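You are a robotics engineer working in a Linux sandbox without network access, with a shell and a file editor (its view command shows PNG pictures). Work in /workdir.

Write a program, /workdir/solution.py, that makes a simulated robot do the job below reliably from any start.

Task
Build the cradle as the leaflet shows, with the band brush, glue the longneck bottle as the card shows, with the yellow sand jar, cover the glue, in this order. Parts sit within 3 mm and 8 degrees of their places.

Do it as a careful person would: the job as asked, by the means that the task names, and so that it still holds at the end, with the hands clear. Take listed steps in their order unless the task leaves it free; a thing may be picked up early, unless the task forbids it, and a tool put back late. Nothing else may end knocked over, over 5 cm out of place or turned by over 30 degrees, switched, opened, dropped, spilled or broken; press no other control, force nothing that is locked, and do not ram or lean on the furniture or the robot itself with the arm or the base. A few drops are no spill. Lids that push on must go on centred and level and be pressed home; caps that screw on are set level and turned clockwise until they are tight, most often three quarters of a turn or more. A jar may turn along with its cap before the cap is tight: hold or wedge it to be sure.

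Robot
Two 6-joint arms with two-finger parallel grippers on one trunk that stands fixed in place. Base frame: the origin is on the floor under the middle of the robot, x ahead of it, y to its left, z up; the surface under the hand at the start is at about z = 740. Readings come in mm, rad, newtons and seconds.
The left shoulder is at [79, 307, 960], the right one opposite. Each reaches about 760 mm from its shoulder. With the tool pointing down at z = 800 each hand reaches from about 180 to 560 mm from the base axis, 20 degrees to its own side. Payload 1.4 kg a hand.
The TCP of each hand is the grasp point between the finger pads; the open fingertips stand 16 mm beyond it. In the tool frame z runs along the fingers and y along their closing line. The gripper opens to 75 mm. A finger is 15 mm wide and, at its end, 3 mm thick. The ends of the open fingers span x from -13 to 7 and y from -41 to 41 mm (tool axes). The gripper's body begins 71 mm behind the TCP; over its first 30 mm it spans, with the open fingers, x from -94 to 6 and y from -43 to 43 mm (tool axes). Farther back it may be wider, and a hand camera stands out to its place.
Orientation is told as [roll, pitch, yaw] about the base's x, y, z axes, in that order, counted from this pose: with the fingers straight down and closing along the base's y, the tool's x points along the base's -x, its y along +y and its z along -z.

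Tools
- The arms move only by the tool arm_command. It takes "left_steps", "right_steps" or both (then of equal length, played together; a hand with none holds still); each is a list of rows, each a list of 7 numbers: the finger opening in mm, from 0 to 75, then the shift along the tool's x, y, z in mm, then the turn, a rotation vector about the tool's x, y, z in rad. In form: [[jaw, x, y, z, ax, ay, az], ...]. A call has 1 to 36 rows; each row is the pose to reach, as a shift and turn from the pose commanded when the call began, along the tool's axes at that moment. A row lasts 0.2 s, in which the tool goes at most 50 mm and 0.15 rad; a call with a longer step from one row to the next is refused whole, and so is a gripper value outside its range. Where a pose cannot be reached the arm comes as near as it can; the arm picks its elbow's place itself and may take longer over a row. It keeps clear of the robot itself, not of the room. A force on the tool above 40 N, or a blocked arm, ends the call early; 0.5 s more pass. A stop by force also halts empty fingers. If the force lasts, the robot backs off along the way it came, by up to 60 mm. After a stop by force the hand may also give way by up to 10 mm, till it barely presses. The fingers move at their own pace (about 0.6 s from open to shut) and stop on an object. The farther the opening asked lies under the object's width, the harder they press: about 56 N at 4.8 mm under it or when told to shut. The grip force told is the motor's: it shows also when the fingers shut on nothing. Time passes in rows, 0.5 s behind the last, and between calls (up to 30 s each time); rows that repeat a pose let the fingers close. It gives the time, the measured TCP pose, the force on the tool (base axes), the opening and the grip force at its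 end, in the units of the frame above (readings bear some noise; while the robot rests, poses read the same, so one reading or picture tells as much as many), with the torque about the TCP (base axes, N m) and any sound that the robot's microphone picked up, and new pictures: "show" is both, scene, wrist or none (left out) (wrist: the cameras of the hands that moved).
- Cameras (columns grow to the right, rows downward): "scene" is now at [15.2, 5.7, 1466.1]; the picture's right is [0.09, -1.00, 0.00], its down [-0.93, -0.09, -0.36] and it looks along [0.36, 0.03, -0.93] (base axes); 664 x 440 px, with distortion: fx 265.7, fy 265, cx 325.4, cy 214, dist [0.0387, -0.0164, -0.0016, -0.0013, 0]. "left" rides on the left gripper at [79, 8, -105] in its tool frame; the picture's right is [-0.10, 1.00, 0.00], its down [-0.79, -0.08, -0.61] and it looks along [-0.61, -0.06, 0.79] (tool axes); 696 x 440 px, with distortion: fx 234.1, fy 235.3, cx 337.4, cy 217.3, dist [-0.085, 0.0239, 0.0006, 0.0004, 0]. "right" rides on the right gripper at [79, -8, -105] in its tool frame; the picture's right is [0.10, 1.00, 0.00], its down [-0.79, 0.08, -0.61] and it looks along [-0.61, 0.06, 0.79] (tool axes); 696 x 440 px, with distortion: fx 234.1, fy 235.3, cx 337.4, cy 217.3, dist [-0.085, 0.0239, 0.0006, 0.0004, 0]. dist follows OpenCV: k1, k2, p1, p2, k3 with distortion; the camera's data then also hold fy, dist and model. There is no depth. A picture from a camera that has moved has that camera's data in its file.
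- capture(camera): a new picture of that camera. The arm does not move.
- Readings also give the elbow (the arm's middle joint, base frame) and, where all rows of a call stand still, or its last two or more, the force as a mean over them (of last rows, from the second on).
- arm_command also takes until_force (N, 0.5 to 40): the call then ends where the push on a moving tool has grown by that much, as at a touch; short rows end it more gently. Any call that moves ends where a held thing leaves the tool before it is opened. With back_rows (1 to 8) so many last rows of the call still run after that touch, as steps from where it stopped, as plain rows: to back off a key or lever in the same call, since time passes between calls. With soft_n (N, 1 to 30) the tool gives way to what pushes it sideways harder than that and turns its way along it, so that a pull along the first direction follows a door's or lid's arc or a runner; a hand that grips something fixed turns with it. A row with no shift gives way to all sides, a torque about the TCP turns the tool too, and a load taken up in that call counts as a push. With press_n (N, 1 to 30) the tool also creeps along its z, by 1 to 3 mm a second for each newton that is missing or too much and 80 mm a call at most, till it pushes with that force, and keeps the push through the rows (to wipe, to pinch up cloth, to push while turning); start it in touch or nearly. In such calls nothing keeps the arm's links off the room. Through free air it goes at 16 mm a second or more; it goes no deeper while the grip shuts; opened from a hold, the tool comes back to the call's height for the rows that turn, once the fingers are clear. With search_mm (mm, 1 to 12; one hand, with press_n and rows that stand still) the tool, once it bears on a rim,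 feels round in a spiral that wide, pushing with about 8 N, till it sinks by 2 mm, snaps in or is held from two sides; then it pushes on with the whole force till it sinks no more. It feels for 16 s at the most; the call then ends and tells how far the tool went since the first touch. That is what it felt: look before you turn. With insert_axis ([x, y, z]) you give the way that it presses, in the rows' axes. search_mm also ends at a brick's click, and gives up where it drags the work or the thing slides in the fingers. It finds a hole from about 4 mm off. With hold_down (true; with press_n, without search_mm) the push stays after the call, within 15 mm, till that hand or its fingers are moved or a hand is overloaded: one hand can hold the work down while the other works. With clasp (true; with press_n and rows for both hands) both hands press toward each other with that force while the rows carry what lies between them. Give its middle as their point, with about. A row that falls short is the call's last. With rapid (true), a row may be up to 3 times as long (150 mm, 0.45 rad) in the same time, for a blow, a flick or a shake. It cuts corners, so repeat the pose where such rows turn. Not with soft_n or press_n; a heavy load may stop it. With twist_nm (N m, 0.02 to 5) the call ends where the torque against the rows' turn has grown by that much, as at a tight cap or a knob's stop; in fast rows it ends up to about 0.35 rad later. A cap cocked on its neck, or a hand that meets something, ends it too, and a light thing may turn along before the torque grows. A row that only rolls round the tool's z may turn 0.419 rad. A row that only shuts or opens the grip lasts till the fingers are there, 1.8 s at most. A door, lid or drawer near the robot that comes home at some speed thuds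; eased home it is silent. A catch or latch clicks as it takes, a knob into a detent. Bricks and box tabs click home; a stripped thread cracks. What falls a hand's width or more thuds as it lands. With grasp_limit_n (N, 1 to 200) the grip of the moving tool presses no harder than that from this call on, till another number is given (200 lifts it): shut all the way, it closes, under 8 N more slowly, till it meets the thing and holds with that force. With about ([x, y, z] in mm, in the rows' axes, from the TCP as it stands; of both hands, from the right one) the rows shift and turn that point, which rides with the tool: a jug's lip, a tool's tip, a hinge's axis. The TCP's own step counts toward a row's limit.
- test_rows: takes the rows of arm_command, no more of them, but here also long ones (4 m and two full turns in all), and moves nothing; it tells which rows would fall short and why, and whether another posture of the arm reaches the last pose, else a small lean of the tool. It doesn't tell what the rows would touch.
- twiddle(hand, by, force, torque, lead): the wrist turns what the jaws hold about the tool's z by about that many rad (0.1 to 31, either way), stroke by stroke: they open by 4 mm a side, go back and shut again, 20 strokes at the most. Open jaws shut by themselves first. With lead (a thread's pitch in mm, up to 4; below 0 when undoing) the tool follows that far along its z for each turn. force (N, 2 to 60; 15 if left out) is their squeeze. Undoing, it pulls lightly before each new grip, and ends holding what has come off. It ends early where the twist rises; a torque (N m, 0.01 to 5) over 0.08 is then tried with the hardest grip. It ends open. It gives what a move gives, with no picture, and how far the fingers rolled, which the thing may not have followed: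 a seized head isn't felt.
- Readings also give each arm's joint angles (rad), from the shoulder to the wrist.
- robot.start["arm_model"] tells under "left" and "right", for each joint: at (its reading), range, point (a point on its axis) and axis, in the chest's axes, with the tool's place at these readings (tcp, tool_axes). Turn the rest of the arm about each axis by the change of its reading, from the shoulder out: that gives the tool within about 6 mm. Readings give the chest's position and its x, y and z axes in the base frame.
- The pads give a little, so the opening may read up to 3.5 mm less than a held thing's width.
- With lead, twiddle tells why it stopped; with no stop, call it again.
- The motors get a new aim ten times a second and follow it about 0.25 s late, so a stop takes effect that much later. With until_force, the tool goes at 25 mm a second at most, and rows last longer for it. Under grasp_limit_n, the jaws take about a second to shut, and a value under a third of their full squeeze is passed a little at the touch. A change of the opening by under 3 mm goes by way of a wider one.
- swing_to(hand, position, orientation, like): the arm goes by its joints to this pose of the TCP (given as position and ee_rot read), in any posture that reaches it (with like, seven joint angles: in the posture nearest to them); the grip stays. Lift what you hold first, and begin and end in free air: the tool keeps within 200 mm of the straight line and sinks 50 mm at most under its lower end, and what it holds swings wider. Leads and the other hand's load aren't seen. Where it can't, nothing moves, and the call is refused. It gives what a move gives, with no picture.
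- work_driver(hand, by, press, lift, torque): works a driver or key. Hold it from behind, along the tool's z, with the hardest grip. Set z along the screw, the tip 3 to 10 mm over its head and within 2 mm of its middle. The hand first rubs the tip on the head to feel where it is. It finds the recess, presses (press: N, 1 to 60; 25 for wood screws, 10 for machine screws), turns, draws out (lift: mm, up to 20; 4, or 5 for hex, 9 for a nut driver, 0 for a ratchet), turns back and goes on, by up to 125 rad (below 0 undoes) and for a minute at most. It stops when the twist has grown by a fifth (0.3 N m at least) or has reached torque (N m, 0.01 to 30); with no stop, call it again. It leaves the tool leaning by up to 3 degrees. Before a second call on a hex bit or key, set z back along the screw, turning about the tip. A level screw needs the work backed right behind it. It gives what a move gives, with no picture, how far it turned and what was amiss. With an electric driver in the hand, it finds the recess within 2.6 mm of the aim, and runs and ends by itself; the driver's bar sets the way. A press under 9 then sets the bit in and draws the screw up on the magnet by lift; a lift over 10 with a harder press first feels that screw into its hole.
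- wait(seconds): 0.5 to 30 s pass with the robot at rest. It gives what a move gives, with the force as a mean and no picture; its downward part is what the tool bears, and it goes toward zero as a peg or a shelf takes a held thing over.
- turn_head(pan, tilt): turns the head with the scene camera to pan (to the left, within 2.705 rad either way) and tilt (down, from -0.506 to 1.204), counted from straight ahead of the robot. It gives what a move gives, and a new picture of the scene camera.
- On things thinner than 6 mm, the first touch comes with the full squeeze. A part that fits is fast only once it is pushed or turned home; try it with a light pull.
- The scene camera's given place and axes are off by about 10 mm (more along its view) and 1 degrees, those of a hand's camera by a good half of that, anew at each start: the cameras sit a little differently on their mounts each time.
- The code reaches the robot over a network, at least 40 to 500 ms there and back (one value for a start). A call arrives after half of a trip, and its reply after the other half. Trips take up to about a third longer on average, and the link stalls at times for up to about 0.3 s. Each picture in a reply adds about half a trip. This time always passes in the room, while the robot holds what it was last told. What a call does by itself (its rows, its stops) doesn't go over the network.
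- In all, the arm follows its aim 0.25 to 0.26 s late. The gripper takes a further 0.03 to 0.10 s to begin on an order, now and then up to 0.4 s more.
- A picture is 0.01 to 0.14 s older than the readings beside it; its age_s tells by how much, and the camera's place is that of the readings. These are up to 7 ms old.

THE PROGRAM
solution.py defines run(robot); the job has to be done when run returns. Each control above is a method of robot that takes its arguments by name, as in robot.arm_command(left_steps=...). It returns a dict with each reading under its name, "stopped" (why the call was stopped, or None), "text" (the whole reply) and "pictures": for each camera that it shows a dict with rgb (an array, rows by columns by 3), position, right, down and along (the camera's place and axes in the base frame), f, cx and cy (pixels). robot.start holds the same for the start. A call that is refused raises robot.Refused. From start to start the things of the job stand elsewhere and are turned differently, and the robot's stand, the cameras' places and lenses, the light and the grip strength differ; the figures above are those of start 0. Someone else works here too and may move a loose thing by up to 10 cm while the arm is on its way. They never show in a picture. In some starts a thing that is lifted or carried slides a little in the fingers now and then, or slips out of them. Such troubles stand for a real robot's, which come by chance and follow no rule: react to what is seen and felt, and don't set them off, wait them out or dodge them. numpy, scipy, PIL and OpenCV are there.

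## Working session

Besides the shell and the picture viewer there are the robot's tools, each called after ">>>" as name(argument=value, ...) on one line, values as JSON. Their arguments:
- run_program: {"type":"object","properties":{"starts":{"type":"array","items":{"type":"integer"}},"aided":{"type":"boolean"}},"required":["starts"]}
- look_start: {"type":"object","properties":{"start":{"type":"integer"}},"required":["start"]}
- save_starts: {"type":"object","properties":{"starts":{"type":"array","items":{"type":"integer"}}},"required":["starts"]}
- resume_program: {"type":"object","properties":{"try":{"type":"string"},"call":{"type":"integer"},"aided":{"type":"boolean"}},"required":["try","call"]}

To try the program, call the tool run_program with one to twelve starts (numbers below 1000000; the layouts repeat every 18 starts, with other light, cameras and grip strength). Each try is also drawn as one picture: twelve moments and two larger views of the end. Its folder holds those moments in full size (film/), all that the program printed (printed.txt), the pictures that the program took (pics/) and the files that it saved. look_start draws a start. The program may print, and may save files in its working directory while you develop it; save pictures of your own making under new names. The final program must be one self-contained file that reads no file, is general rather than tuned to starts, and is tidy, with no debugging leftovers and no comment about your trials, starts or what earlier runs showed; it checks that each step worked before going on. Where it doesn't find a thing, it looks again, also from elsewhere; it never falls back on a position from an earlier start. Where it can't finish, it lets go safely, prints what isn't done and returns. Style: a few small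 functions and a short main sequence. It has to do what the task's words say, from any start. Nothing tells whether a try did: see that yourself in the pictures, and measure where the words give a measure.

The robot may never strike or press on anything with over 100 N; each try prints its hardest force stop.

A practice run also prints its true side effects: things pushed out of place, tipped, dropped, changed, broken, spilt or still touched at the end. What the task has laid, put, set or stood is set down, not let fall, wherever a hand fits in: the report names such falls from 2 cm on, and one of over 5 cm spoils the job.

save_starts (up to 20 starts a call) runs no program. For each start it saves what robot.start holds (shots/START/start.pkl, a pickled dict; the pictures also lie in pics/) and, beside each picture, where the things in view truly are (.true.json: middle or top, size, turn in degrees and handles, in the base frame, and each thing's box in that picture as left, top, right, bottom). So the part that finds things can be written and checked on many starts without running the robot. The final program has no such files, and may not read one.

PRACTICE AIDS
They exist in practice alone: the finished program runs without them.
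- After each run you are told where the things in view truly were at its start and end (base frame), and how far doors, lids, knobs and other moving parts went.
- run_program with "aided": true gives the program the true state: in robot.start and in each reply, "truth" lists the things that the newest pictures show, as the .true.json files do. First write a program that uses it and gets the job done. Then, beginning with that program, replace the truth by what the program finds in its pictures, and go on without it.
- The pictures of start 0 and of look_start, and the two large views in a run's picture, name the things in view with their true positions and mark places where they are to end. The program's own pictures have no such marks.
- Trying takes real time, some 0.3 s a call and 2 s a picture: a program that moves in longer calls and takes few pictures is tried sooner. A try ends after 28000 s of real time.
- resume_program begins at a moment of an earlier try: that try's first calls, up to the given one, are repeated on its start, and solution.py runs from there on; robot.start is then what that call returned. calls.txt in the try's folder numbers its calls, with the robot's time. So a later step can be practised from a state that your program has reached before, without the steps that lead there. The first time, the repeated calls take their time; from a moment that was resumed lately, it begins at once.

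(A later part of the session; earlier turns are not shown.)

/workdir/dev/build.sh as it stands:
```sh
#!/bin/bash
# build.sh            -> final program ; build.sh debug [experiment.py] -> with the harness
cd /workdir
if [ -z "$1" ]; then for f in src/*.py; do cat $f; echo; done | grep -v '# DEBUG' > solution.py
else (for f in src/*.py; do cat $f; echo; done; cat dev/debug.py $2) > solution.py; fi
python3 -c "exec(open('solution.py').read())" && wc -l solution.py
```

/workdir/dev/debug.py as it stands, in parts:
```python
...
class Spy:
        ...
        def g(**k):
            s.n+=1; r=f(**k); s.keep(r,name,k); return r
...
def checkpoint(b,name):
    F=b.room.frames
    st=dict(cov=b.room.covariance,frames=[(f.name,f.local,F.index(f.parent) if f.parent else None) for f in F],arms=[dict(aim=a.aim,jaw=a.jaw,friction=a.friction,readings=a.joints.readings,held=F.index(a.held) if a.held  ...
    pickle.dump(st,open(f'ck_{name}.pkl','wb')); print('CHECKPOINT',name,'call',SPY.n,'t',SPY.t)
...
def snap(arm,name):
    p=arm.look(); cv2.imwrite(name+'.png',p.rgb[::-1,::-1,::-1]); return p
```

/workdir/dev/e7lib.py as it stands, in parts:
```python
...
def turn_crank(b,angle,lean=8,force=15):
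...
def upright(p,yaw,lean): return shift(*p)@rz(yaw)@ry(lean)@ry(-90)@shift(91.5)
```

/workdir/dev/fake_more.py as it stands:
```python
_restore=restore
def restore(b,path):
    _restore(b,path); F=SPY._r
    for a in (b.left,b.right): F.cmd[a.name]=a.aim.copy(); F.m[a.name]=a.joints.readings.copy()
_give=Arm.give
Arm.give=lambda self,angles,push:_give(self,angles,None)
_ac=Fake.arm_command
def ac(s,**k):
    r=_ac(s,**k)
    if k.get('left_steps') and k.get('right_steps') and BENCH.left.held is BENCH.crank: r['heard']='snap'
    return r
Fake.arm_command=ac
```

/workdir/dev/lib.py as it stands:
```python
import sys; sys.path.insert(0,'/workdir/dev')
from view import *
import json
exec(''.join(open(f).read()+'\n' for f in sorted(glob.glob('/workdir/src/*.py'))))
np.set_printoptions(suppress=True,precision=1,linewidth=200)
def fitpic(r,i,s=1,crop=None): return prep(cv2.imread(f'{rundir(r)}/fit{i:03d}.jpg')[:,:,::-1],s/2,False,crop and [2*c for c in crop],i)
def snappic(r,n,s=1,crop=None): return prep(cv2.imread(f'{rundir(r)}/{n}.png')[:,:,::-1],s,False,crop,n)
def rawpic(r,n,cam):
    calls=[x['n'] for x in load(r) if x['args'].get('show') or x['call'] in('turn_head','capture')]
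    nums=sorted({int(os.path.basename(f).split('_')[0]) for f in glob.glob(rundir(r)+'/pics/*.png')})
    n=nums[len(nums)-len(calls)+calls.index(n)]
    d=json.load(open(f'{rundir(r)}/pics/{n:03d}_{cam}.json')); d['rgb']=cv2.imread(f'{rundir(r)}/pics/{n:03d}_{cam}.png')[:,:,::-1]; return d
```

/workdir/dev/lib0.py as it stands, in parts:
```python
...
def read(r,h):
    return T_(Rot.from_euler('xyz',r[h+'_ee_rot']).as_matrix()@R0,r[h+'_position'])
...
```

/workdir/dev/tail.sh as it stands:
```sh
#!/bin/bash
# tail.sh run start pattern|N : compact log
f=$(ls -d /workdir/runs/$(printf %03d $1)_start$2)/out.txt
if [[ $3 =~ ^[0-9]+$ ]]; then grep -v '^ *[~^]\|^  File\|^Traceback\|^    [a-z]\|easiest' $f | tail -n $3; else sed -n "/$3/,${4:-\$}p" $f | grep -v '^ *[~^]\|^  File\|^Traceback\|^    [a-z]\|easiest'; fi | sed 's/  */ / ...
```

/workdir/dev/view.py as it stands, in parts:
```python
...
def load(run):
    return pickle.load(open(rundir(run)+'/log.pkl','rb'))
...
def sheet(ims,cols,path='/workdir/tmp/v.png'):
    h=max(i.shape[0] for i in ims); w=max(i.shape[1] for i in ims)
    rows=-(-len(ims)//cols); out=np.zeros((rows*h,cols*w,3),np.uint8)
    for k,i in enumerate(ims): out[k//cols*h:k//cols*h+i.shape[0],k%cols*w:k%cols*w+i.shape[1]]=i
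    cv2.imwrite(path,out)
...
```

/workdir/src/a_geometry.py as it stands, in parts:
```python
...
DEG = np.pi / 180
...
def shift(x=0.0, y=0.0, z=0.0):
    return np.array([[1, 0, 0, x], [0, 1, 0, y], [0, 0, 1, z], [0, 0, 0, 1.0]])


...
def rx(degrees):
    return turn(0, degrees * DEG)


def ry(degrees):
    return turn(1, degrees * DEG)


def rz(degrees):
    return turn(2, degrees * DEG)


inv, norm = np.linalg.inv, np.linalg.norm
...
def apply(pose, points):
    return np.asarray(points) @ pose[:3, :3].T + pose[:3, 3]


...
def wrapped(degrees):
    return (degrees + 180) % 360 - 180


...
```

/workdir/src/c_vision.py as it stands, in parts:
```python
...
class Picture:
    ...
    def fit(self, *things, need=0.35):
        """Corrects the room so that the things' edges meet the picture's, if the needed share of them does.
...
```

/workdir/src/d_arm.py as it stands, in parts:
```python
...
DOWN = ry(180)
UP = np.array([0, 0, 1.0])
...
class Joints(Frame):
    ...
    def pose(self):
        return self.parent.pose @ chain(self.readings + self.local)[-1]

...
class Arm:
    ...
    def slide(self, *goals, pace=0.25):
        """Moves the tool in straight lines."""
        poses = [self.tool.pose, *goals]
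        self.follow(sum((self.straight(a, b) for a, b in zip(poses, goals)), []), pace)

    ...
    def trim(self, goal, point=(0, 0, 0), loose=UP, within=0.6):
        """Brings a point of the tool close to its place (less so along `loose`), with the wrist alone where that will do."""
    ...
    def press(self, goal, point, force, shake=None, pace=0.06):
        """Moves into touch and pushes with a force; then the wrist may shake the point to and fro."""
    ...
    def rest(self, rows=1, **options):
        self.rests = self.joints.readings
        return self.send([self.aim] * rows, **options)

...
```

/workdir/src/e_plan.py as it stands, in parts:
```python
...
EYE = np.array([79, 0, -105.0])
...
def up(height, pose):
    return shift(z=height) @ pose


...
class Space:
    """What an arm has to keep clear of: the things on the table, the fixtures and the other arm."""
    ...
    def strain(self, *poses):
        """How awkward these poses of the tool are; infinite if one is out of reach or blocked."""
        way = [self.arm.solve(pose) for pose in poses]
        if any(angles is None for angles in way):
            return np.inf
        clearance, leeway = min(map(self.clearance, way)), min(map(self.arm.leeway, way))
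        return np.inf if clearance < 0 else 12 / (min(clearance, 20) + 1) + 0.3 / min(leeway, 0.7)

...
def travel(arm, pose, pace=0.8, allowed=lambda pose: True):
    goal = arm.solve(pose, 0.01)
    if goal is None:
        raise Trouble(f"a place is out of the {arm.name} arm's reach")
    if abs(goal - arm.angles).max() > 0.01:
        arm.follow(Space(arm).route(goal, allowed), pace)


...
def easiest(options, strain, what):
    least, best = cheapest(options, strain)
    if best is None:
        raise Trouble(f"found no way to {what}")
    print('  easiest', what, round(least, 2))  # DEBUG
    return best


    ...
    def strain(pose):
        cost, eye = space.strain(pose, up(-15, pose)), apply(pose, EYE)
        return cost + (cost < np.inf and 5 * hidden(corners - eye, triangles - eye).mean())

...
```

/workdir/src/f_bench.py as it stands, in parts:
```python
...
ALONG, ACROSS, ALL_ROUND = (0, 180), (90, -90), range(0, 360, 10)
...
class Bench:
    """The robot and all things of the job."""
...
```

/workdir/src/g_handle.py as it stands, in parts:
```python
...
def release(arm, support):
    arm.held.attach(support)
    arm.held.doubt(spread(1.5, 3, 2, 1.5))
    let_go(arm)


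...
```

>>> resume_program(try="016_start23", call=501, aided=true)

```text
start 23: the program ran to its end; ended at 1124 s after 42 calls; force stops 0; side effects: none; picture: runs/017_start23/film.png
truly, at the start (base frame, mm): cradle bed middle [387.0, 42.0, 748.0], turned 87.0 degrees; roller cheek middle [489.0, 447.0, 767.0], turned -87.0 degrees; roller cheek middle [491.0, 392.0, 767.0], turned -87.0 degrees; rubber roller middle [311.0, 406.0, 762.0], turned -48.0 degrees; rubber roller middle [365.0, 409.0, 762.0], turned -48.0 degrees; end stop middle [494.0, 337.0, 789.0], turned -87.0 degrees; neck fork middle [497.0, 277.0, 780.0], turned -87.0 degrees; catch pan middle [349.0, 278.0, 757.0], turned -87.0 degrees; sand guard middle [413.0, 411.0, 794.0], turned -87.0 degrees; longneck bottle middle [543.0, -253.0, 779.0], turned 106.0 degrees; crank cork middle [355.0, -425.0, 751.0], turned 106.0 degrees; band brush middle [470.0, -212.0, 765.0], turned 90.0 degrees; yellow sand jar middle [387.0, -175.0, 779.0], turned 75.0 degrees; glue jar middle [315.0, -280.0, 787.0], turned 110.0 degrees; cradle parts tray middle [418.0, 349.0, 761.0], turned -87.0 degrees; bottle and brush tray middle [515.0, -255.0, 761.0], turned -90.0 degrees
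truly, at the end (base frame, mm): cradle bed middle [383.0, 24.0, 748.0], turned 56.0 degrees; roller cheek middle [318.0, -74.0, 767.0], turned -124.0 degrees; roller cheek middle [370.0, 4.0, 767.0], turned -124.0 degrees; rubber roller middle [324.0, -21.0, 776.0], turned 146.0 degrees; rubber roller middle [365.0, -48.0, 776.0], turned -34.0 degrees; end stop middle [308.0, -89.0, 789.0], turned -124.0 degrees; neck fork middle [433.0, 98.0, 780.0], turned -124.0 degrees; catch pan middle [407.0, 59.0, 757.0], turned -124.0 degrees; sand guard middle [353.0, 95.0, 794.0], turned 56.0 degrees; longneck bottle middle [377.0, 14.0, 809.0], turned 146.0 degrees; crank cork middle [448.0, 132.0, 818.0], turned 146.0 degrees; band brush middle [469.0, -212.0, 765.0], turned 90.0 degrees; yellow sand jar middle [391.0, 85.0, 889.0], turned 118.0 degrees; cradle parts tray middle [418.0, 349.0, 761.0], turned -87.0 degrees; bottle cradle leaflet middle [757.0, 84.0, 873.0], turned -75.0 degrees; bottle and brush tray middle [514.0, -255.0, 761.0], turned -90.0 degrees
```

```bash
cd /workdir && grep -v '^  fit\|easiest' runs/017_start23/out.txt | tr '\n' ';'; python3 -c "
exec(open('dev/lib.py').read())
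sheet([snappic(17,'L1',.66),snappic(17,'L7',.66),snappic(17,'L13',.66)],3)
a=cv2.imread('tmp/v.png')
sheet([snappic(17,f'R{i}',1,(312,130,418,340)) for i in range(1,14)],13)
b=cv2.imread('tmp/v.png'); w=min(a.shape[1],b.shape[1]); cv2.imwrite('tmp/v.png',np.r_[a[:,:w],b[:,:w]])
"
```

```text
1 100 [100];2 104 [103];3 (104, 3, 0, 0, 0) [104];4 (104, 7, 0, 0, 0) [104];5 (104, 0, 0, 4, 0) [104];6 (104, 0, 3, 0, 0) [104];7 (104, 0, 6, 0, 0) [104];8 (106, 0, 6, 0, 0) [106];9 (108, 0, 6, 0, 0) [108];10 (110, 0, 6, 0, 0) [110];11 (112, 0, 6, 0, 0) [112];12 (114, 0, 6, 0, 0) [114];13 (116, 0, 6, 0, 0) [116];END calls 42 t 1124.1 cpu 4;
```

View /workdir/tmp/v.png

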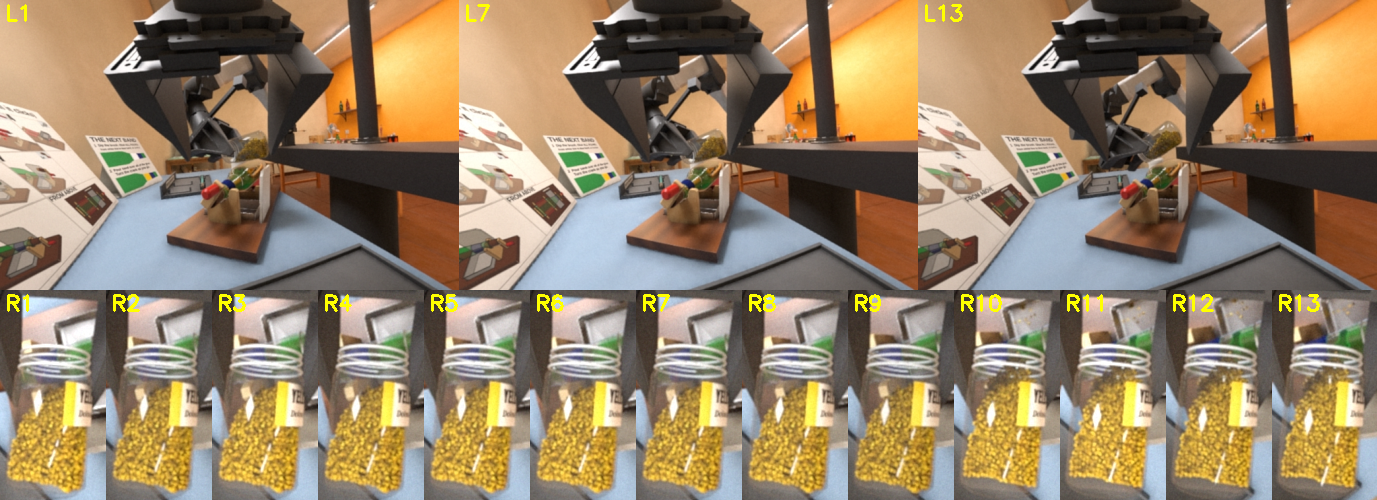

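```bash
cd /workdir && python3 -c "
exec(open('dev/lib.py').read())
c=(315,165,415,335)
I=[snappic(17,f'R{n}',1,c).astype(float) for n in range(1,14)]
def hp(i): g=i[90:150,15:70].mean(2); g=g-cv2.GaussianBlur(g,(0,0),3); return g/g.std()
print([float(round((hp(x)*hp(y)).mean(),2)) for x,y in zip(I,I[1:])])
sheet([snappic(17,f'L{i}',2.7,(295,230,420,370)) for i in (9,10,12,13)]+[snappic(17,f'R{i}',2.7,(300,125,425,265)) for i in (10,11,12,13)],4)
"
```

```text
[0.64, 0.98, 0.98, 0.97, 0.97, 0.97, 0.92, 0.92, 0.35, 0.94, 0.92, 0.93]
```

View /workdir/tmp/v.png

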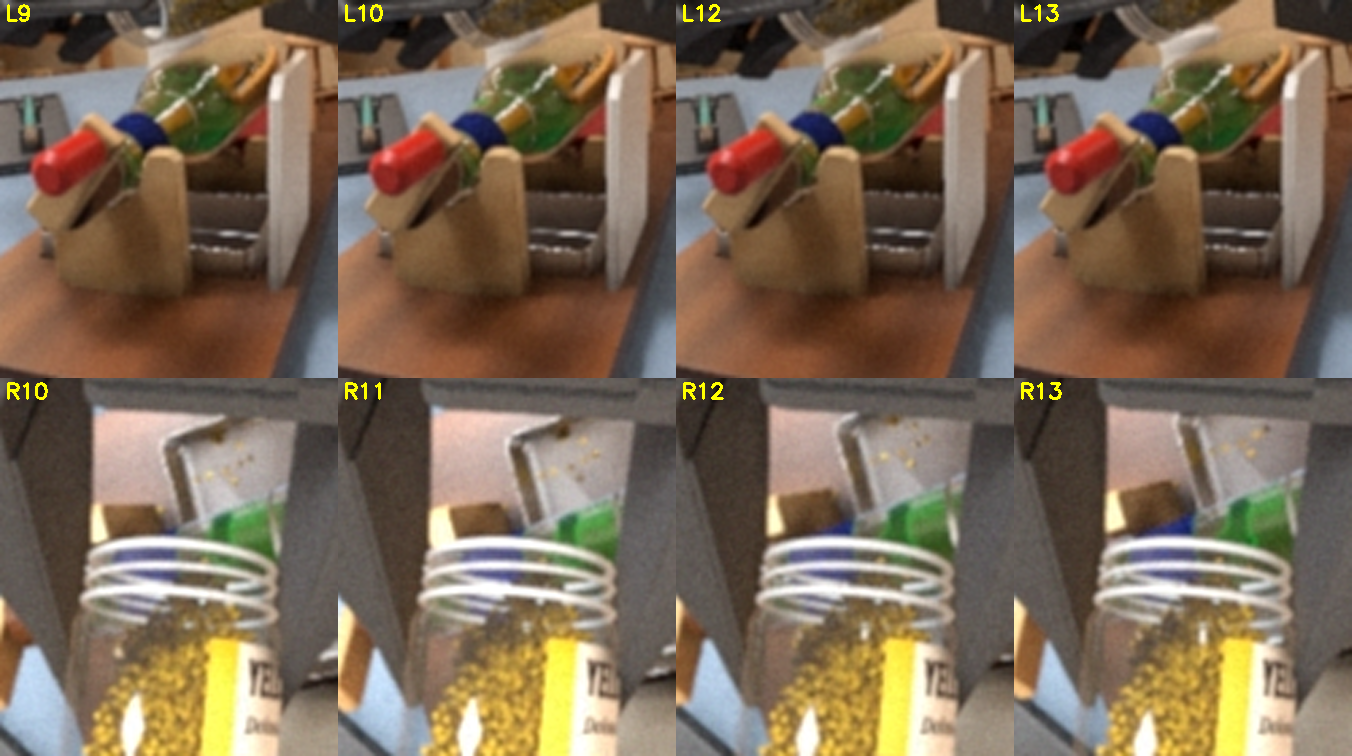

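```bash
cd /workdir && cat > dev/e8.py <<'EOF'
def experiment(robot):
    b=Bench(robot); L=b.left; R=b.right; bed=b.bed; jar=b.sand_jar
    restore(b,'/workdir/runs/016_start23/ck_pour.pkl'); way=b.way
    pour=lambda x,y,h,t: bed.pose@shift(x,0,70+h)@rz(way[0])@shift(y)@ry(t)@shift(-21.5,0,-77.3)@rz(way[1])@inv(jar.local)
    at=lambda t: pour(44,-6,22+85*max(0,np.cos((t-10)*DEG)),t)
    for i,t in enumerate((111,113,115,117,119,121,123,125)):
        R.slide(*map(at,(75,50,25) if i==0 else (100,75,50,25)),pace=.6); snap(R,f'B{i}')
        R.slide(*map(at,(50,75,100,t)),pace=.4); R.rest(3)
        snap(R,f'R{i}'); snap(L,f'L{i}'); print(i,t,[t['tilt'] for t in TRUTH['now'] if 'sand jar' in t['name']])
        turn_crank(b,52); snap(L,f'T{i}')
    R.slide(*map(at,(100,75,50,25)),pace=.6); snap(R,'B8'); checkpoint(b,'poured')
EOF
cat dev/e7lib.py dev/e8.py > tmp/e.py; dev/build.sh debug tmp/e.py && python3 dev/fake.py 5 | tail -3 | cut -c1-200
```

```text
1326 solution.py
  knob (array([146.5,  21. ,  17.3]), 50) (array([-387.9, -227.9,  -58. ]), -104) [-140.2 -287.5  -30. ] [273.5  47.  -29. ]
CHECKPOINT poured call 108 t 230.39999999999966
END calls 108 t 230.39999999999966 cpu 3
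```

>>> resume_program(try="016_start23", call=501, aided=true)

```text
start 23: the program ran to its end; ended at 1299 s after 108 calls; force stops 0; side effects: none; picture: runs/018_start23/film.png
truly, at the start (base frame, mm): cradle bed middle [387.0, 42.0, 748.0], turned 87.0 degrees; roller cheek middle [489.0, 447.0, 767.0], turned -87.0 degrees; roller cheek middle [491.0, 392.0, 767.0], turned -87.0 degrees; rubber roller middle [311.0, 406.0, 762.0], turned -48.0 degrees; rubber roller middle [365.0, 409.0, 762.0], turned -48.0 degrees; end stop middle [494.0, 337.0, 789.0], turned -87.0 degrees; neck fork middle [497.0, 277.0, 780.0], turned -87.0 degrees; catch pan middle [349.0, 278.0, 757.0], turned -87.0 degrees; sand guard middle [413.0, 411.0, 794.0], turned -87.0 degrees; longneck bottle middle [543.0, -253.0, 779.0], turned 106.0 degrees; crank cork middle [355.0, -425.0, 751.0], turned 106.0 degrees; band brush middle [470.0, -212.0, 765.0], turned 90.0 degrees; yellow sand jar middle [387.0, -175.0, 779.0], turned 75.0 degrees; glue jar middle [315.0, -280.0, 787.0], turned 110.0 degrees; cradle parts tray middle [418.0, 349.0, 761.0], turned -87.0 degrees; bottle and brush tray middle [515.0, -255.0, 761.0], turned -90.0 degrees
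truly, at the end (base frame, mm): cradle bed middle [383.0, 24.0, 748.0], turned 56.0 degrees; roller cheek middle [318.0, -74.0, 767.0], turned -124.0 degrees; roller cheek middle [370.0, 4.0, 767.0], turned -124.0 degrees; rubber roller middle [323.0, -23.0, 776.0], turned 146.0 degrees; end stop middle [308.0, -89.0, 789.0], turned -124.0 degrees; neck fork middle [433.0, 98.0, 780.0], turned -124.0 degrees; catch pan middle [407.0, 59.0, 757.0], turned -124.0 degrees; sand guard middle [353.0, 95.0, 794.0], turned 56.0 degrees; longneck bottle middle [377.0, 14.0, 809.0], turned 149.0 degrees; crank cork middle [444.0, 134.0, 810.0], turned 146.0 degrees; band brush middle [469.0, -212.0, 765.0], turned 90.0 degrees; yellow sand jar middle [383.0, 91.0, 906.0], turned -42.0 degrees; cradle parts tray middle [418.0, 349.0, 761.0], turned -87.0 degrees; bottle cradle leaflet middle [757.0, 84.0, 873.0], turned -75.0 degrees; glue jar middle [315.0, -280.0, 787.0], turned 110.0 degrees; bottle and brush tray middle [514.0, -255.0, 761.0], turned -90.0 degrees
```

```bash
cd /workdir && grep -v '^  fit\|easiest\|knob' runs/018_start23/out.txt | tr '\n' ';'; python3 -c "
exec(open('dev/lib.py').read())
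sheet([snappic(18,f'R{i}',1.4,(300,125,422,335)) for i in range(8)]+[snappic(18,f'L{i}',1.4,(272,300,394,440)) for i in range(8)]+[snappic(18,f'T{i}',1.4,(272,300,394,440)) for i in range(8)],8)
"
```

```text
0 111 [111];1 113 [113];2 115 [115];3 117 [117];4 119 [119];5 121 [121];6 123 [123];7 125 [125];CHECKPOINT poured call 108 t 1298.3;END calls 108 t 1298.3 cpu 7;
```

View /workdir/tmp/v.png

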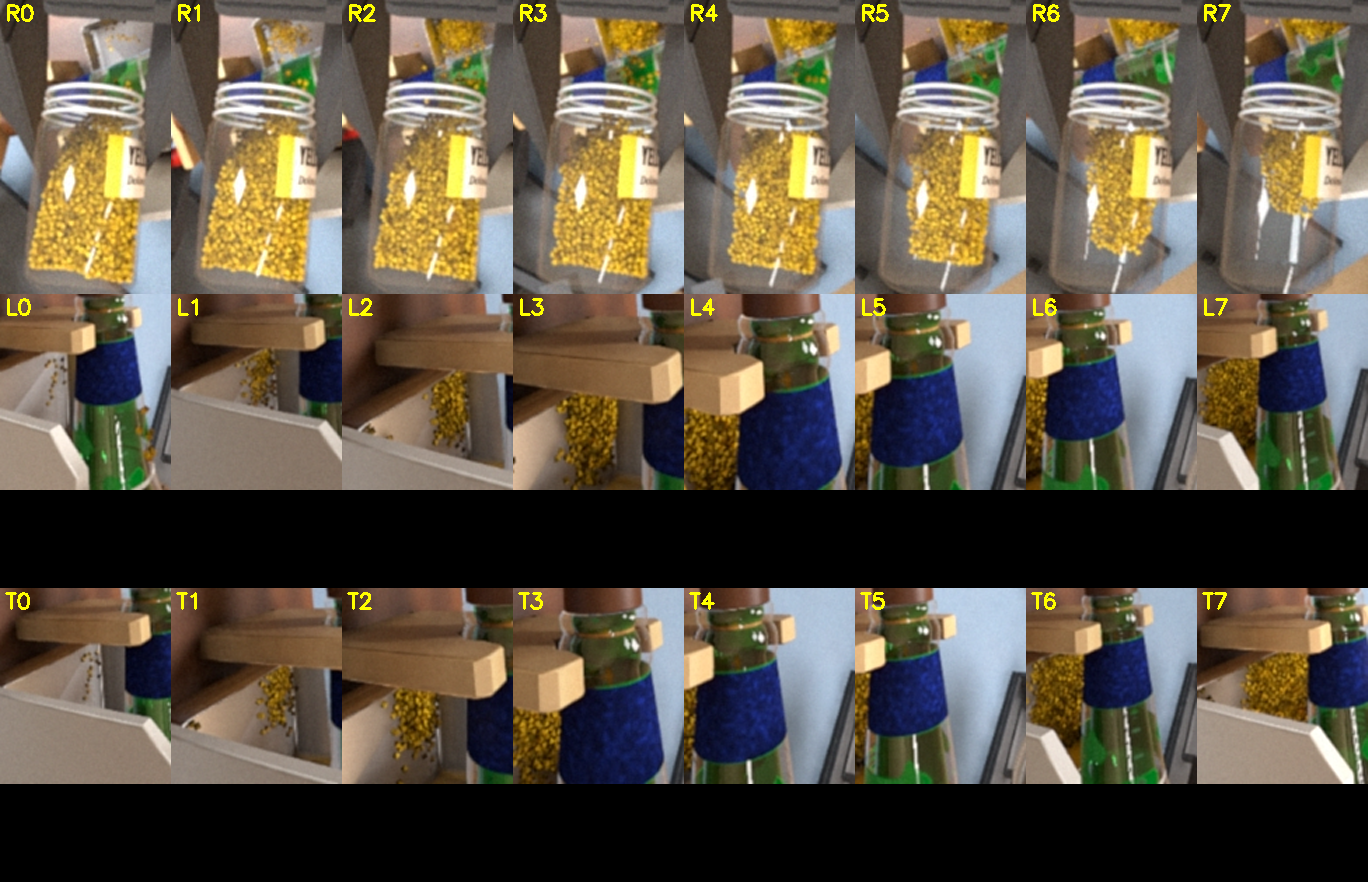

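```bash
cd /workdir
cat > dev/e8.py <<'EOF'
def experiment(robot):
    b=Bench(robot); L=b.left; R=b.right; bed=b.bed; th=b.brush
    restore(b,'/workdir/runs/016_start23/ck_over.pkl')
    spot=lambda x,h,y=0: upright(apply(bed.pose,(x,y,53+16.5+h)),40,15)@inv(th.local)
    tip=apply(th.local,(-91.5,0,0))
    L.slide(L.tool.pose@shift(z=-50)); L.jaw=75
    sp=Space(L,opening=75,elbow_room=45)
    views=[(d/30+abs(r-55)/30,bed.pose@shift(40,0,66)@rz(y)@ry(r-90)@shift(z=d)@ry(a)@DOWN@shift(*-EYE)) for y in range(0,360,15) for r in (35,45,55,65) for d in (110,130,150,180) for a in (5,14)]
    travel(L,easiest(views,sp.strain,'see')); print('eye',apply(inv(bed.pose),L.camera.place)); snap(L,'L0').fit(bed,b.crank); snap(R,'R0').fit(th)
    n=0
    for f in (0.5,1.5,3):
        R.slide(spot(48,5)); R.trim(spot(48,5),tip); R.press(spot(48,-1),tip,-f*UP); snap(R,f'R{n+1}'); snap(L,f'L{n+1}'); print(f,apply(inv(bed.pose)@R.tool.pose,tip)-(0,0,69.5))
        R.press(spot(32,0),tip,-f*UP); snap(R,f'R{n+2}'); snap(L,f'L{n+2}'); print(f,apply(inv(bed.pose)@R.tool.pose,tip)-(0,0,69.5))
        R.slide(spot(25,25)); snap(R,f'R{n+3}'); snap(L,f'L{n+3}'); n+=3
    for i in range(4): robot.wait(seconds=30); robot.wait(seconds=30); snap(R,f'WR{i}'); snap(L,f'WL{i}')
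EOF
cat dev/e7lib.py dev/e8.py > tmp/e.py; dev/build.sh debug tmp/e.py && python3 dev/fake.py 5 | tail -9 | cut -c1-200
```

```text
1330 solution.py
######## layout 5
Traceback (most recent call last):
  File "<string>", line 1285, in run
  File "<string>", line 1324, in experiment
  File "<string>", line 813, in easiest
Trouble: found no way to see
END calls 1 t 2.1500000000000004 cpu 1
```

>>> resume_program(try="016_start23", call=358, aided=true)

```text
start 23: the program ran to its end; ended at 763 s after 1 calls; force stops 0; side effects: none; picture: runs/019_start23/film.png
truly, at the start (base frame, mm): cradle bed middle [387.0, 42.0, 748.0], turned 87.0 degrees; roller cheek middle [489.0, 447.0, 767.0], turned -87.0 degrees; roller cheek middle [491.0, 392.0, 767.0], turned -87.0 degrees; rubber roller middle [311.0, 406.0, 762.0], turned -48.0 degrees; rubber roller middle [365.0, 409.0, 762.0], turned -48.0 degrees; end stop middle [494.0, 337.0, 789.0], turned -87.0 degrees; neck fork middle [497.0, 277.0, 780.0], turned -87.0 degrees; catch pan middle [349.0, 278.0, 757.0], turned -87.0 degrees; sand guard middle [413.0, 411.0, 794.0], turned -87.0 degrees; longneck bottle middle [543.0, -253.0, 779.0], turned 106.0 degrees; crank cork middle [355.0, -425.0, 751.0], turned 106.0 degrees; band brush middle [470.0, -212.0, 765.0], turned 90.0 degrees; yellow sand jar middle [387.0, -175.0, 779.0], turned 75.0 degrees; glue jar middle [315.0, -280.0, 787.0], turned 110.0 degrees; cradle parts tray middle [418.0, 349.0, 761.0], turned -87.0 degrees; bottle and brush tray middle [515.0, -255.0, 761.0], turned -90.0 degrees
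truly, at the end (base frame, mm): cradle bed middle [383.0, 24.0, 748.0], turned 56.0 degrees; roller cheek middle [318.0, -74.0, 767.0], turned -124.0 degrees; roller cheek middle [370.0, 4.0, 767.0], turned -124.0 degrees; rubber roller middle [324.0, -20.0, 776.0], turned 147.0 degrees; end stop middle [306.0, -92.0, 789.0], turned -124.0 degrees; neck fork middle [433.0, 98.0, 780.0], turned -124.0 degrees; catch pan middle [407.0, 59.0, 757.0], turned -124.0 degrees; sand guard middle [353.0, 95.0, 794.0], turned 56.0 degrees; longneck bottle middle [375.0, 11.0, 809.0], turned 147.0 degrees; crank cork middle [441.0, 132.0, 811.0], turned 146.0 degrees; band brush middle [415.0, 63.0, 937.0], turned -141.0 degrees; yellow sand jar middle [387.0, -175.0, 779.0], turned 75.0 degrees; cradle parts tray middle [418.0, 349.0, 761.0], turned -87.0 degrees; bottle cradle leaflet middle [757.0, 84.0, 873.0], turned -75.0 degrees; bottle and brush tray middle [514.0, -255.0, 761.0], turned -90.0 degrees; glue jar middle [315.0, -280.0, 787.0], turned 110.0 degrees
```

```bash
cd /workdir && grep -v 'easiest\|knob' runs/019_start23/out.txt | cut -c1-120; python3 -c "
exec(open('dev/lib.py').read())
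sheet([snappic(19,'L2'),snappic(19,'L9')],2)
"
```

```text
Traceback (most recent call last):
  File "solution.py", line 1285, in run
    try: (globals().get('experiment') or _run)(Spy(robot))
         ~~~~~~~~~~~~~~~~~~~~~~~~~~~~~~~~~~~~~^^^^^^^^^^^^
  File "solution.py", line 1324, in experiment
    raise Trouble(f"found no way to {what}")
<run_path>.Trouble: found no way to see
END calls 1 t 763.4 cpu 1[ WARN:0@0.361] global loadsave.cpp:275 findDecoder imread_('/workdir/runs/019_start23/L2.png'): can't open/read file: check file path/integrity
Traceback (most recent call last):
  File "<string>", line 3, in <module>
    sheet([snappic(19,'L2'),snappic(19,'L9')],2)
           ~~~~~~~^^^^^^^^^
  File "<string>", line 7, in snappic
TypeError: 'NoneType' object is not subscriptable
```

View /workdir/tmp/v.png

```text
The path /workdir/tmp/v.png does not exist. Please provide a valid path.
```

```bash
cd /workdir && python3 - <<'EOF'
p='dev/e8.py'; s=open(p).read()
s=s.replace("elbow_room=45","elbow_room=30").replace("for r in (35,45,55,65) for d in (110,130,150,180) for a in (5,14)","for r in (30,40,50,60) for d in (110,130,150,180) for a in (-15,0,14,25)")
s=s.replace("n+=3\n","n+=3\n        R.slide(upright(apply(bed.pose,(30,-20,95)),40,45)@inv(th.local)); snap(R,f'V{n}'); R.slide(spot(25,25))\n")
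open(p,'w').write(s)
EOF
cat dev/e7lib.py dev/e8.py > tmp/e.py; dev/build.sh debug tmp/e.py && python3 dev/fake.py 5 | tail -9 | cut -c1-200
```

```text
1331 solution.py
######## layout 5
Traceback (most recent call last):
  File "<string>", line 1285, in run
  File "<string>", line 1324, in experiment
  File "<string>", line 813, in easiest
Trouble: found no way to see
END calls 1 t 2.1500000000000004 cpu 2
```

```bash
cd /workdir && python3 - <<'EOF'
p='dev/e8.py'; s=open(p).read()
s=s.replace("travel(L,easiest(views,sp.strain,'see'))","L.slide(bed.pose@shift(150,10,115)@rx(-20)@ry(35)@DOWN)")
open(p,'w').write(s)
EOF
cat dev/e7lib.py dev/e8.py > tmp/e.py; dev/build.sh debug tmp/e.py && python3 dev/fake.py 5 | tail -9 | cut -c1-200
```

```text
1331 solution.py
0.5 [31.86 -1.86  0.47]
Traceback (most recent call last):
  File "<string>", line 1285, in run
  File "<string>", line 1330, in experiment
  File "<string>", line 651, in slide
  File "<string>", line 651, in <genexpr>
  File "<string>", line 645, in straight
Trouble: a place is out of the right arm's reach
END calls 17 t 25.149999999999995 cpu 1
```

```bash
cd /workdir && sed -i 's/(30,-20,95)),40,45)/(10,-25,95)),40,32)/' dev/e8.py; cat dev/e7lib.py dev/e8.py > tmp/e.py; dev/build.sh debug tmp/e.py && python3 dev/fake.py 5 | tail -2 | cut -c1-200
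```

```text
1331 solution.py
3 [31.92 -0.51  0.26]
END calls 62 t 79.50000000000006 cpu 2
```

>>> resume_program(try="016_start23", call=358, aided=true)

```text
start 23: the program ran to its end; ended at 1102 s after 67 calls; force stops 0; side effects: none; picture: runs/020_start23/film.png
truly, at the start (base frame, mm): cradle bed middle [387.0, 42.0, 748.0], turned 87.0 degrees; roller cheek middle [489.0, 447.0, 767.0], turned -87.0 degrees; roller cheek middle [491.0, 392.0, 767.0], turned -87.0 degrees; rubber roller middle [311.0, 406.0, 762.0], turned -48.0 degrees; rubber roller middle [365.0, 409.0, 762.0], turned -48.0 degrees; end stop middle [494.0, 337.0, 789.0], turned -87.0 degrees; neck fork middle [497.0, 277.0, 780.0], turned -87.0 degrees; catch pan middle [349.0, 278.0, 757.0], turned -87.0 degrees; sand guard middle [413.0, 411.0, 794.0], turned -87.0 degrees; longneck bottle middle [543.0, -253.0, 779.0], turned 106.0 degrees; crank cork middle [355.0, -425.0, 751.0], turned 106.0 degrees; band brush middle [470.0, -212.0, 765.0], turned 90.0 degrees; yellow sand jar middle [387.0, -175.0, 779.0], turned 75.0 degrees; glue jar middle [315.0, -280.0, 787.0], turned 110.0 degrees; cradle parts tray middle [418.0, 349.0, 761.0], turned -87.0 degrees; bottle and brush tray middle [515.0, -255.0, 761.0], turned -90.0 degrees
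truly, at the end (base frame, mm): cradle bed middle [383.0, 24.0, 748.0], turned 56.0 degrees; roller cheek middle [318.0, -74.0, 767.0], turned -124.0 degrees; roller cheek middle [370.0, 4.0, 767.0], turned -124.0 degrees; rubber roller middle [323.0, -23.0, 776.0], turned 146.0 degrees; end stop middle [306.0, -92.0, 789.0], turned -124.0 degrees; neck fork middle [433.0, 98.0, 780.0], turned -124.0 degrees; catch pan middle [407.0, 59.0, 757.0], turned -124.0 degrees; sand guard middle [353.0, 95.0, 794.0], turned 56.0 degrees; longneck bottle middle [372.0, 7.0, 809.0], turned -34.0 degrees; crank cork middle [438.0, 128.0, 808.0], turned 146.0 degrees; band brush middle [410.0, 61.0, 949.0], turned -141.0 degrees; yellow sand jar middle [387.0, -175.0, 779.0], turned 75.0 degrees; cradle parts tray middle [418.0, 349.0, 761.0], turned -87.0 degrees; bottle cradle leaflet middle [757.0, 84.0, 873.0], turned -75.0 degrees; glue jar middle [315.0, -280.0, 787.0], turned 110.0 degrees; bottle and brush tray middle [514.0, -255.0, 761.0], turned -90.0 degrees
```

```bash
cd /workdir && grep -v 'easiest\|knob' runs/020_start23/out.txt | cut -c1-120; python3 -c "
exec(open('dev/lib.py').read())
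c=(280,320,400,440)
sheet([snappic(20,n,2.3,c) for n in ('R1','R2','R5','R8','R9','V3','V6','V9','WR0','WR3')]+[snappic(20,n,3.45,(310,295,390,375)) for n in ('L0','L3','L8','L9','WL3')],5)
"
```

```text
eye [140.95  55.79 241.53]
  fit1 [3 t=770] bed+crank 2 0.82  moved [-0.   0.3  0.3 -0.   0.   0.1] truth [-2.6  2.1  0. ]
  fit2 [4 t=771] brush 1 0.63  moved [-0.   0.  -0.4 -0.   0.2  0. ] truth [-4.2 -0.6 -0.9]
0.5 [50.49 -0.27  0.46]
0.5 [37.6   1.92  1.43]
1.5 [48.29 -1.35 -0.56]
1.5 [36.14  1.96  0.48]
3 [47.23 -0.45 -0.82]
3 [35.99  3.27 -0.45]
END calls 67 t 1101.4 cpu 3
```

View /workdir/tmp/v.png

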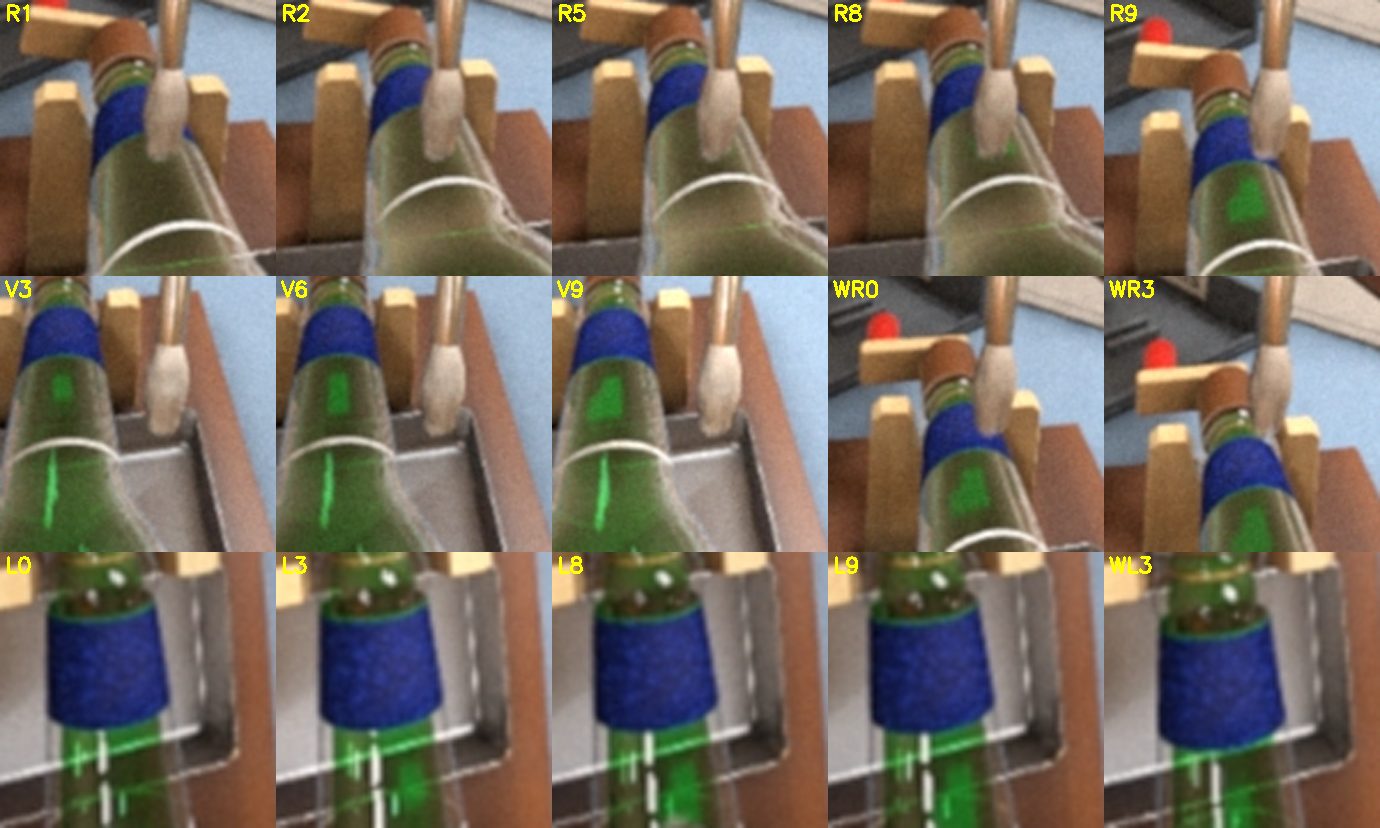

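```bash
cd /workdir && python3 -c "
exec(open('dev/lib.py').read())
c=(280,350,400,440)
sheet([snappic(16,f'ringR{j}{i}',1.65,c) for j in (0,1) for i in range(7)]+[snappic(18,f'R{i}',2.2,(335,140,425,207)) for i in range(1,8)]+[fitpic(18,2*i+2,1.65,(285,350,405,440)) for i in range(1,8)],7)
"
```

```text
(no output)
```

View /workdir/tmp/v.png

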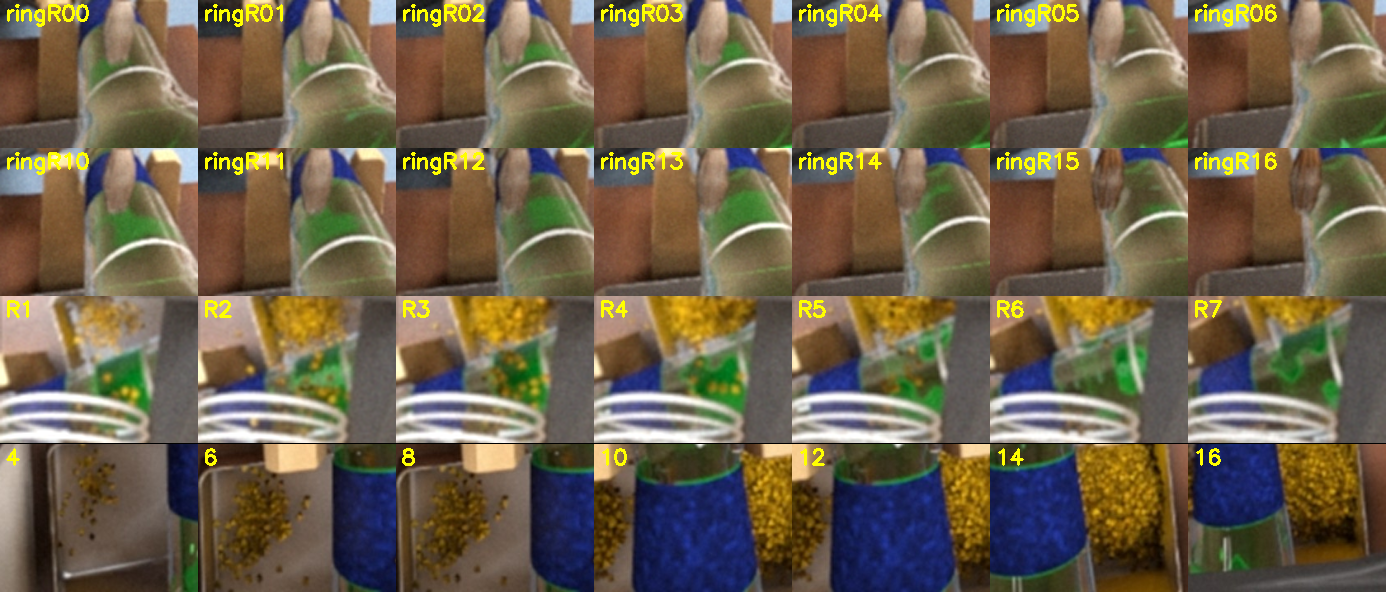

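```bash
cd /workdir && tail -1 runs/018_start23/calls.txt; cat > dev/e8.py <<'EOF'
def experiment(robot):
    b=Bench(robot); L=b.left; R=b.right; bed=b.bed; jar=b.sand_jar
    restore(b,'/workdir/runs/018_start23/ck_poured.pkl')
    sp=Space(R,[jar],60)
    home=easiest([(0,b.jar_home@rz(a)@inv(jar.local)) for a in ALL_ROUND],lambda p:sp.strain(p,up(60,p)),'home')
    travel(R,up(60,home),allowed=lambda p:(p@jar.local)[2,2]>.4); R.slide(home); release(R,None); R.jaw=75
    def view(y,r,d):
        sp=Space(R,opening=75,elbow_room=20)
        views=[(abs(dd-d)/20+abs(rr-r)/15+abs(wrapped(yy-y))/30,bed.pose@shift(44,0,53)@rz(yy)@ry(rr-90)@shift(z=dd)@ry(a)@DOWN@shift(*-EYE)) for yy in range(0,360,15) for rr in (30,40,50,60,70,80) for dd in (120,140,160,180) for a in (-15,0,14,25)]
        travel(R,easiest(views,sp.strain,'see')); print('eye',apply(inv(bed.pose),R.camera.place))
    view(0,70,120); checkpoint(b,'view')
    for i in range(7): snap(R,f'V{i}'); turn_crank(b,52)
EOF
cat dev/e7lib.py dev/e8.py > tmp/e.py; dev/build.sh debug tmp/e.py && python3 dev/fake.py 5 | grep -v knob| tail -6 | cut -c1-200
```

```text
609 1298.3 s arm_command
1327 solution.py
######## layout 5
  easiest home 1.41
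  easiest see 1.21
eye [ -7.22  -2.85 163.17]
CHECKPOINT view call 6 t 17.300000000000004
END calls 58 t 103.70000000000007 cpu 3
```

>>> resume_program(try="018_start23", call=609, aided=true)

```text
start 23: the program ran to its end; ended at 1322 s after 9 calls; force stops 0; side effects: cradle crank is still touched; picture: runs/021_start23/film.png
truly, at the start (base frame, mm): cradle bed middle [387.0, 42.0, 748.0], turned 87.0 degrees; roller cheek middle [489.0, 447.0, 767.0], turned -87.0 degrees; roller cheek middle [491.0, 392.0, 767.0], turned -87.0 degrees; rubber roller middle [311.0, 406.0, 762.0], turned -48.0 degrees; rubber roller middle [365.0, 409.0, 762.0], turned -48.0 degrees; end stop middle [494.0, 337.0, 789.0], turned -87.0 degrees; neck fork middle [497.0, 277.0, 780.0], turned -87.0 degrees; catch pan middle [349.0, 278.0, 757.0], turned -87.0 degrees; sand guard middle [413.0, 411.0, 794.0], turned -87.0 degrees; longneck bottle middle [543.0, -253.0, 779.0], turned 106.0 degrees; crank cork middle [355.0, -425.0, 751.0], turned 106.0 degrees; band brush middle [470.0, -212.0, 765.0], turned 90.0 degrees; yellow sand jar middle [387.0, -175.0, 779.0], turned 75.0 degrees; glue jar middle [315.0, -280.0, 787.0], turned 110.0 degrees; cradle parts tray middle [418.0, 349.0, 761.0], turned -87.0 degrees; bottle and brush tray middle [515.0, -255.0, 761.0], turned -90.0 degrees
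truly, at the end (base frame, mm): cradle bed middle [383.0, 24.0, 748.0], turned 56.0 degrees; roller cheek middle [318.0, -74.0, 767.0], turned -124.0 degrees; roller cheek middle [370.0, 4.0, 767.0], turned -124.0 degrees; rubber roller middle [323.0, -23.0, 776.0], turned 146.0 degrees; end stop middle [308.0, -89.0, 789.0], turned -124.0 degrees; neck fork middle [433.0, 98.0, 781.0], turned -124.0 degrees; catch pan middle [407.0, 59.0, 757.0], turned -124.0 degrees; sand guard middle [353.0, 95.0, 794.0], turned 56.0 degrees; longneck bottle middle [377.0, 14.0, 809.0], turned -43.0 degrees; crank cork middle [442.0, 135.0, 809.0], turned 147.0 degrees; band brush middle [469.0, -212.0, 765.0], turned 90.0 degrees; yellow sand jar middle [395.0, -165.0, 779.0], turned 85.0 degrees; cradle parts tray middle [418.0, 349.0, 761.0], turned -87.0 degrees; bottle cradle leaflet middle [757.0, 84.0, 873.0], turned -75.0 degrees; bottle and brush tray middle [514.0, -255.0, 761.0], turned -90.0 degrees
```

```bash
cd /workdir && python3 -c "
exec(open('dev/lib.py').read())
c=(280,250,430,440)
sheet([snappic(21,'V0',.49)]+[snappic(21,f'V{i}',2.3,c) for i in range(7)],4)
"
```

```text
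[ WARN:0@0.467] global loadsave.cpp:275 findDecoder imread_('/workdir/runs/021_start23/V1.png'): can't open/read file: check file path/integrity
Traceback (most recent call last):
  File "<string>", line 4, in <module>
    sheet([snappic(21,'V0',.49)]+[snappic(21,f'V{i}',2.3,c) for i in range(7)],4)
                                  ~~~~~~~^^^^^^^^^^^^^^^^^^
  File "<string>", line 7, in snappic
TypeError: 'NoneType' object is not subscriptable
```

View /workdir/tmp/v.png

```text
The path /workdir/tmp/v.png does not exist. Please provide a valid path.
```

```bash
cd /workdir && dev/tail.sh 21 23 6; python3 -c "
exec(open('dev/lib.py').read())
print([ (r['n'],r['call'],r['tool'][:3,3] if 'tool' in r else 0) for r in load(21)[1:4]]); print(load(21)[8]['text'][-300:])
c=(280,250,430,440)
sheet([snappic(21,'V0',1)]+[snappic(21,f'V{i}',2.3,c) for i in range(1)],2)
"
```

```text
 fit1 [9] bed+fork 3 None FAIL [0 0 0 0 0 -0.] T [-2.6 1.5 0 ]
 fit2 [9] crank 1 None FAIL [0 0 0 0 0 0.] T [-2 4.2 -1.2]
 fit3 [9] crank 1 None FAIL [0 0 0 0 0 0.] T [-2 4.2 -1.2]
 fit4 [9] crank 1 None FAIL [0 0 0 0 0 0.] T [-2 4.2 -1.2]
<run_path>.Trouble: crank lost
END calls 9 t 1322.1 cpu 2
[(1, 'arm_command', array([ 390.2, -175.8,  858.1])), (2, 'arm_command', array([ 390.6, -175.7,  798.5])), (3, 'arm_command', array([ 394.3, -170.1,  804.1]))]
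0.0
right_joint angles: [0.78, 0.967, 0.0, 0.881, 0.726, 1.47, -0.112]
right_elbow: [229.0, -133.0, 1110.0]
left joints allow a turn about the tool's z of: [1.92, -0.873]
chest position: [-0.1, 0.0, 960.0]
chest axes: [[1.0, 0.0, 0.0], [0.0, 1.0, 0.0], [0.0, 0.0, 1.0]]
head pan, tilt: [0.002, 1.101]
```

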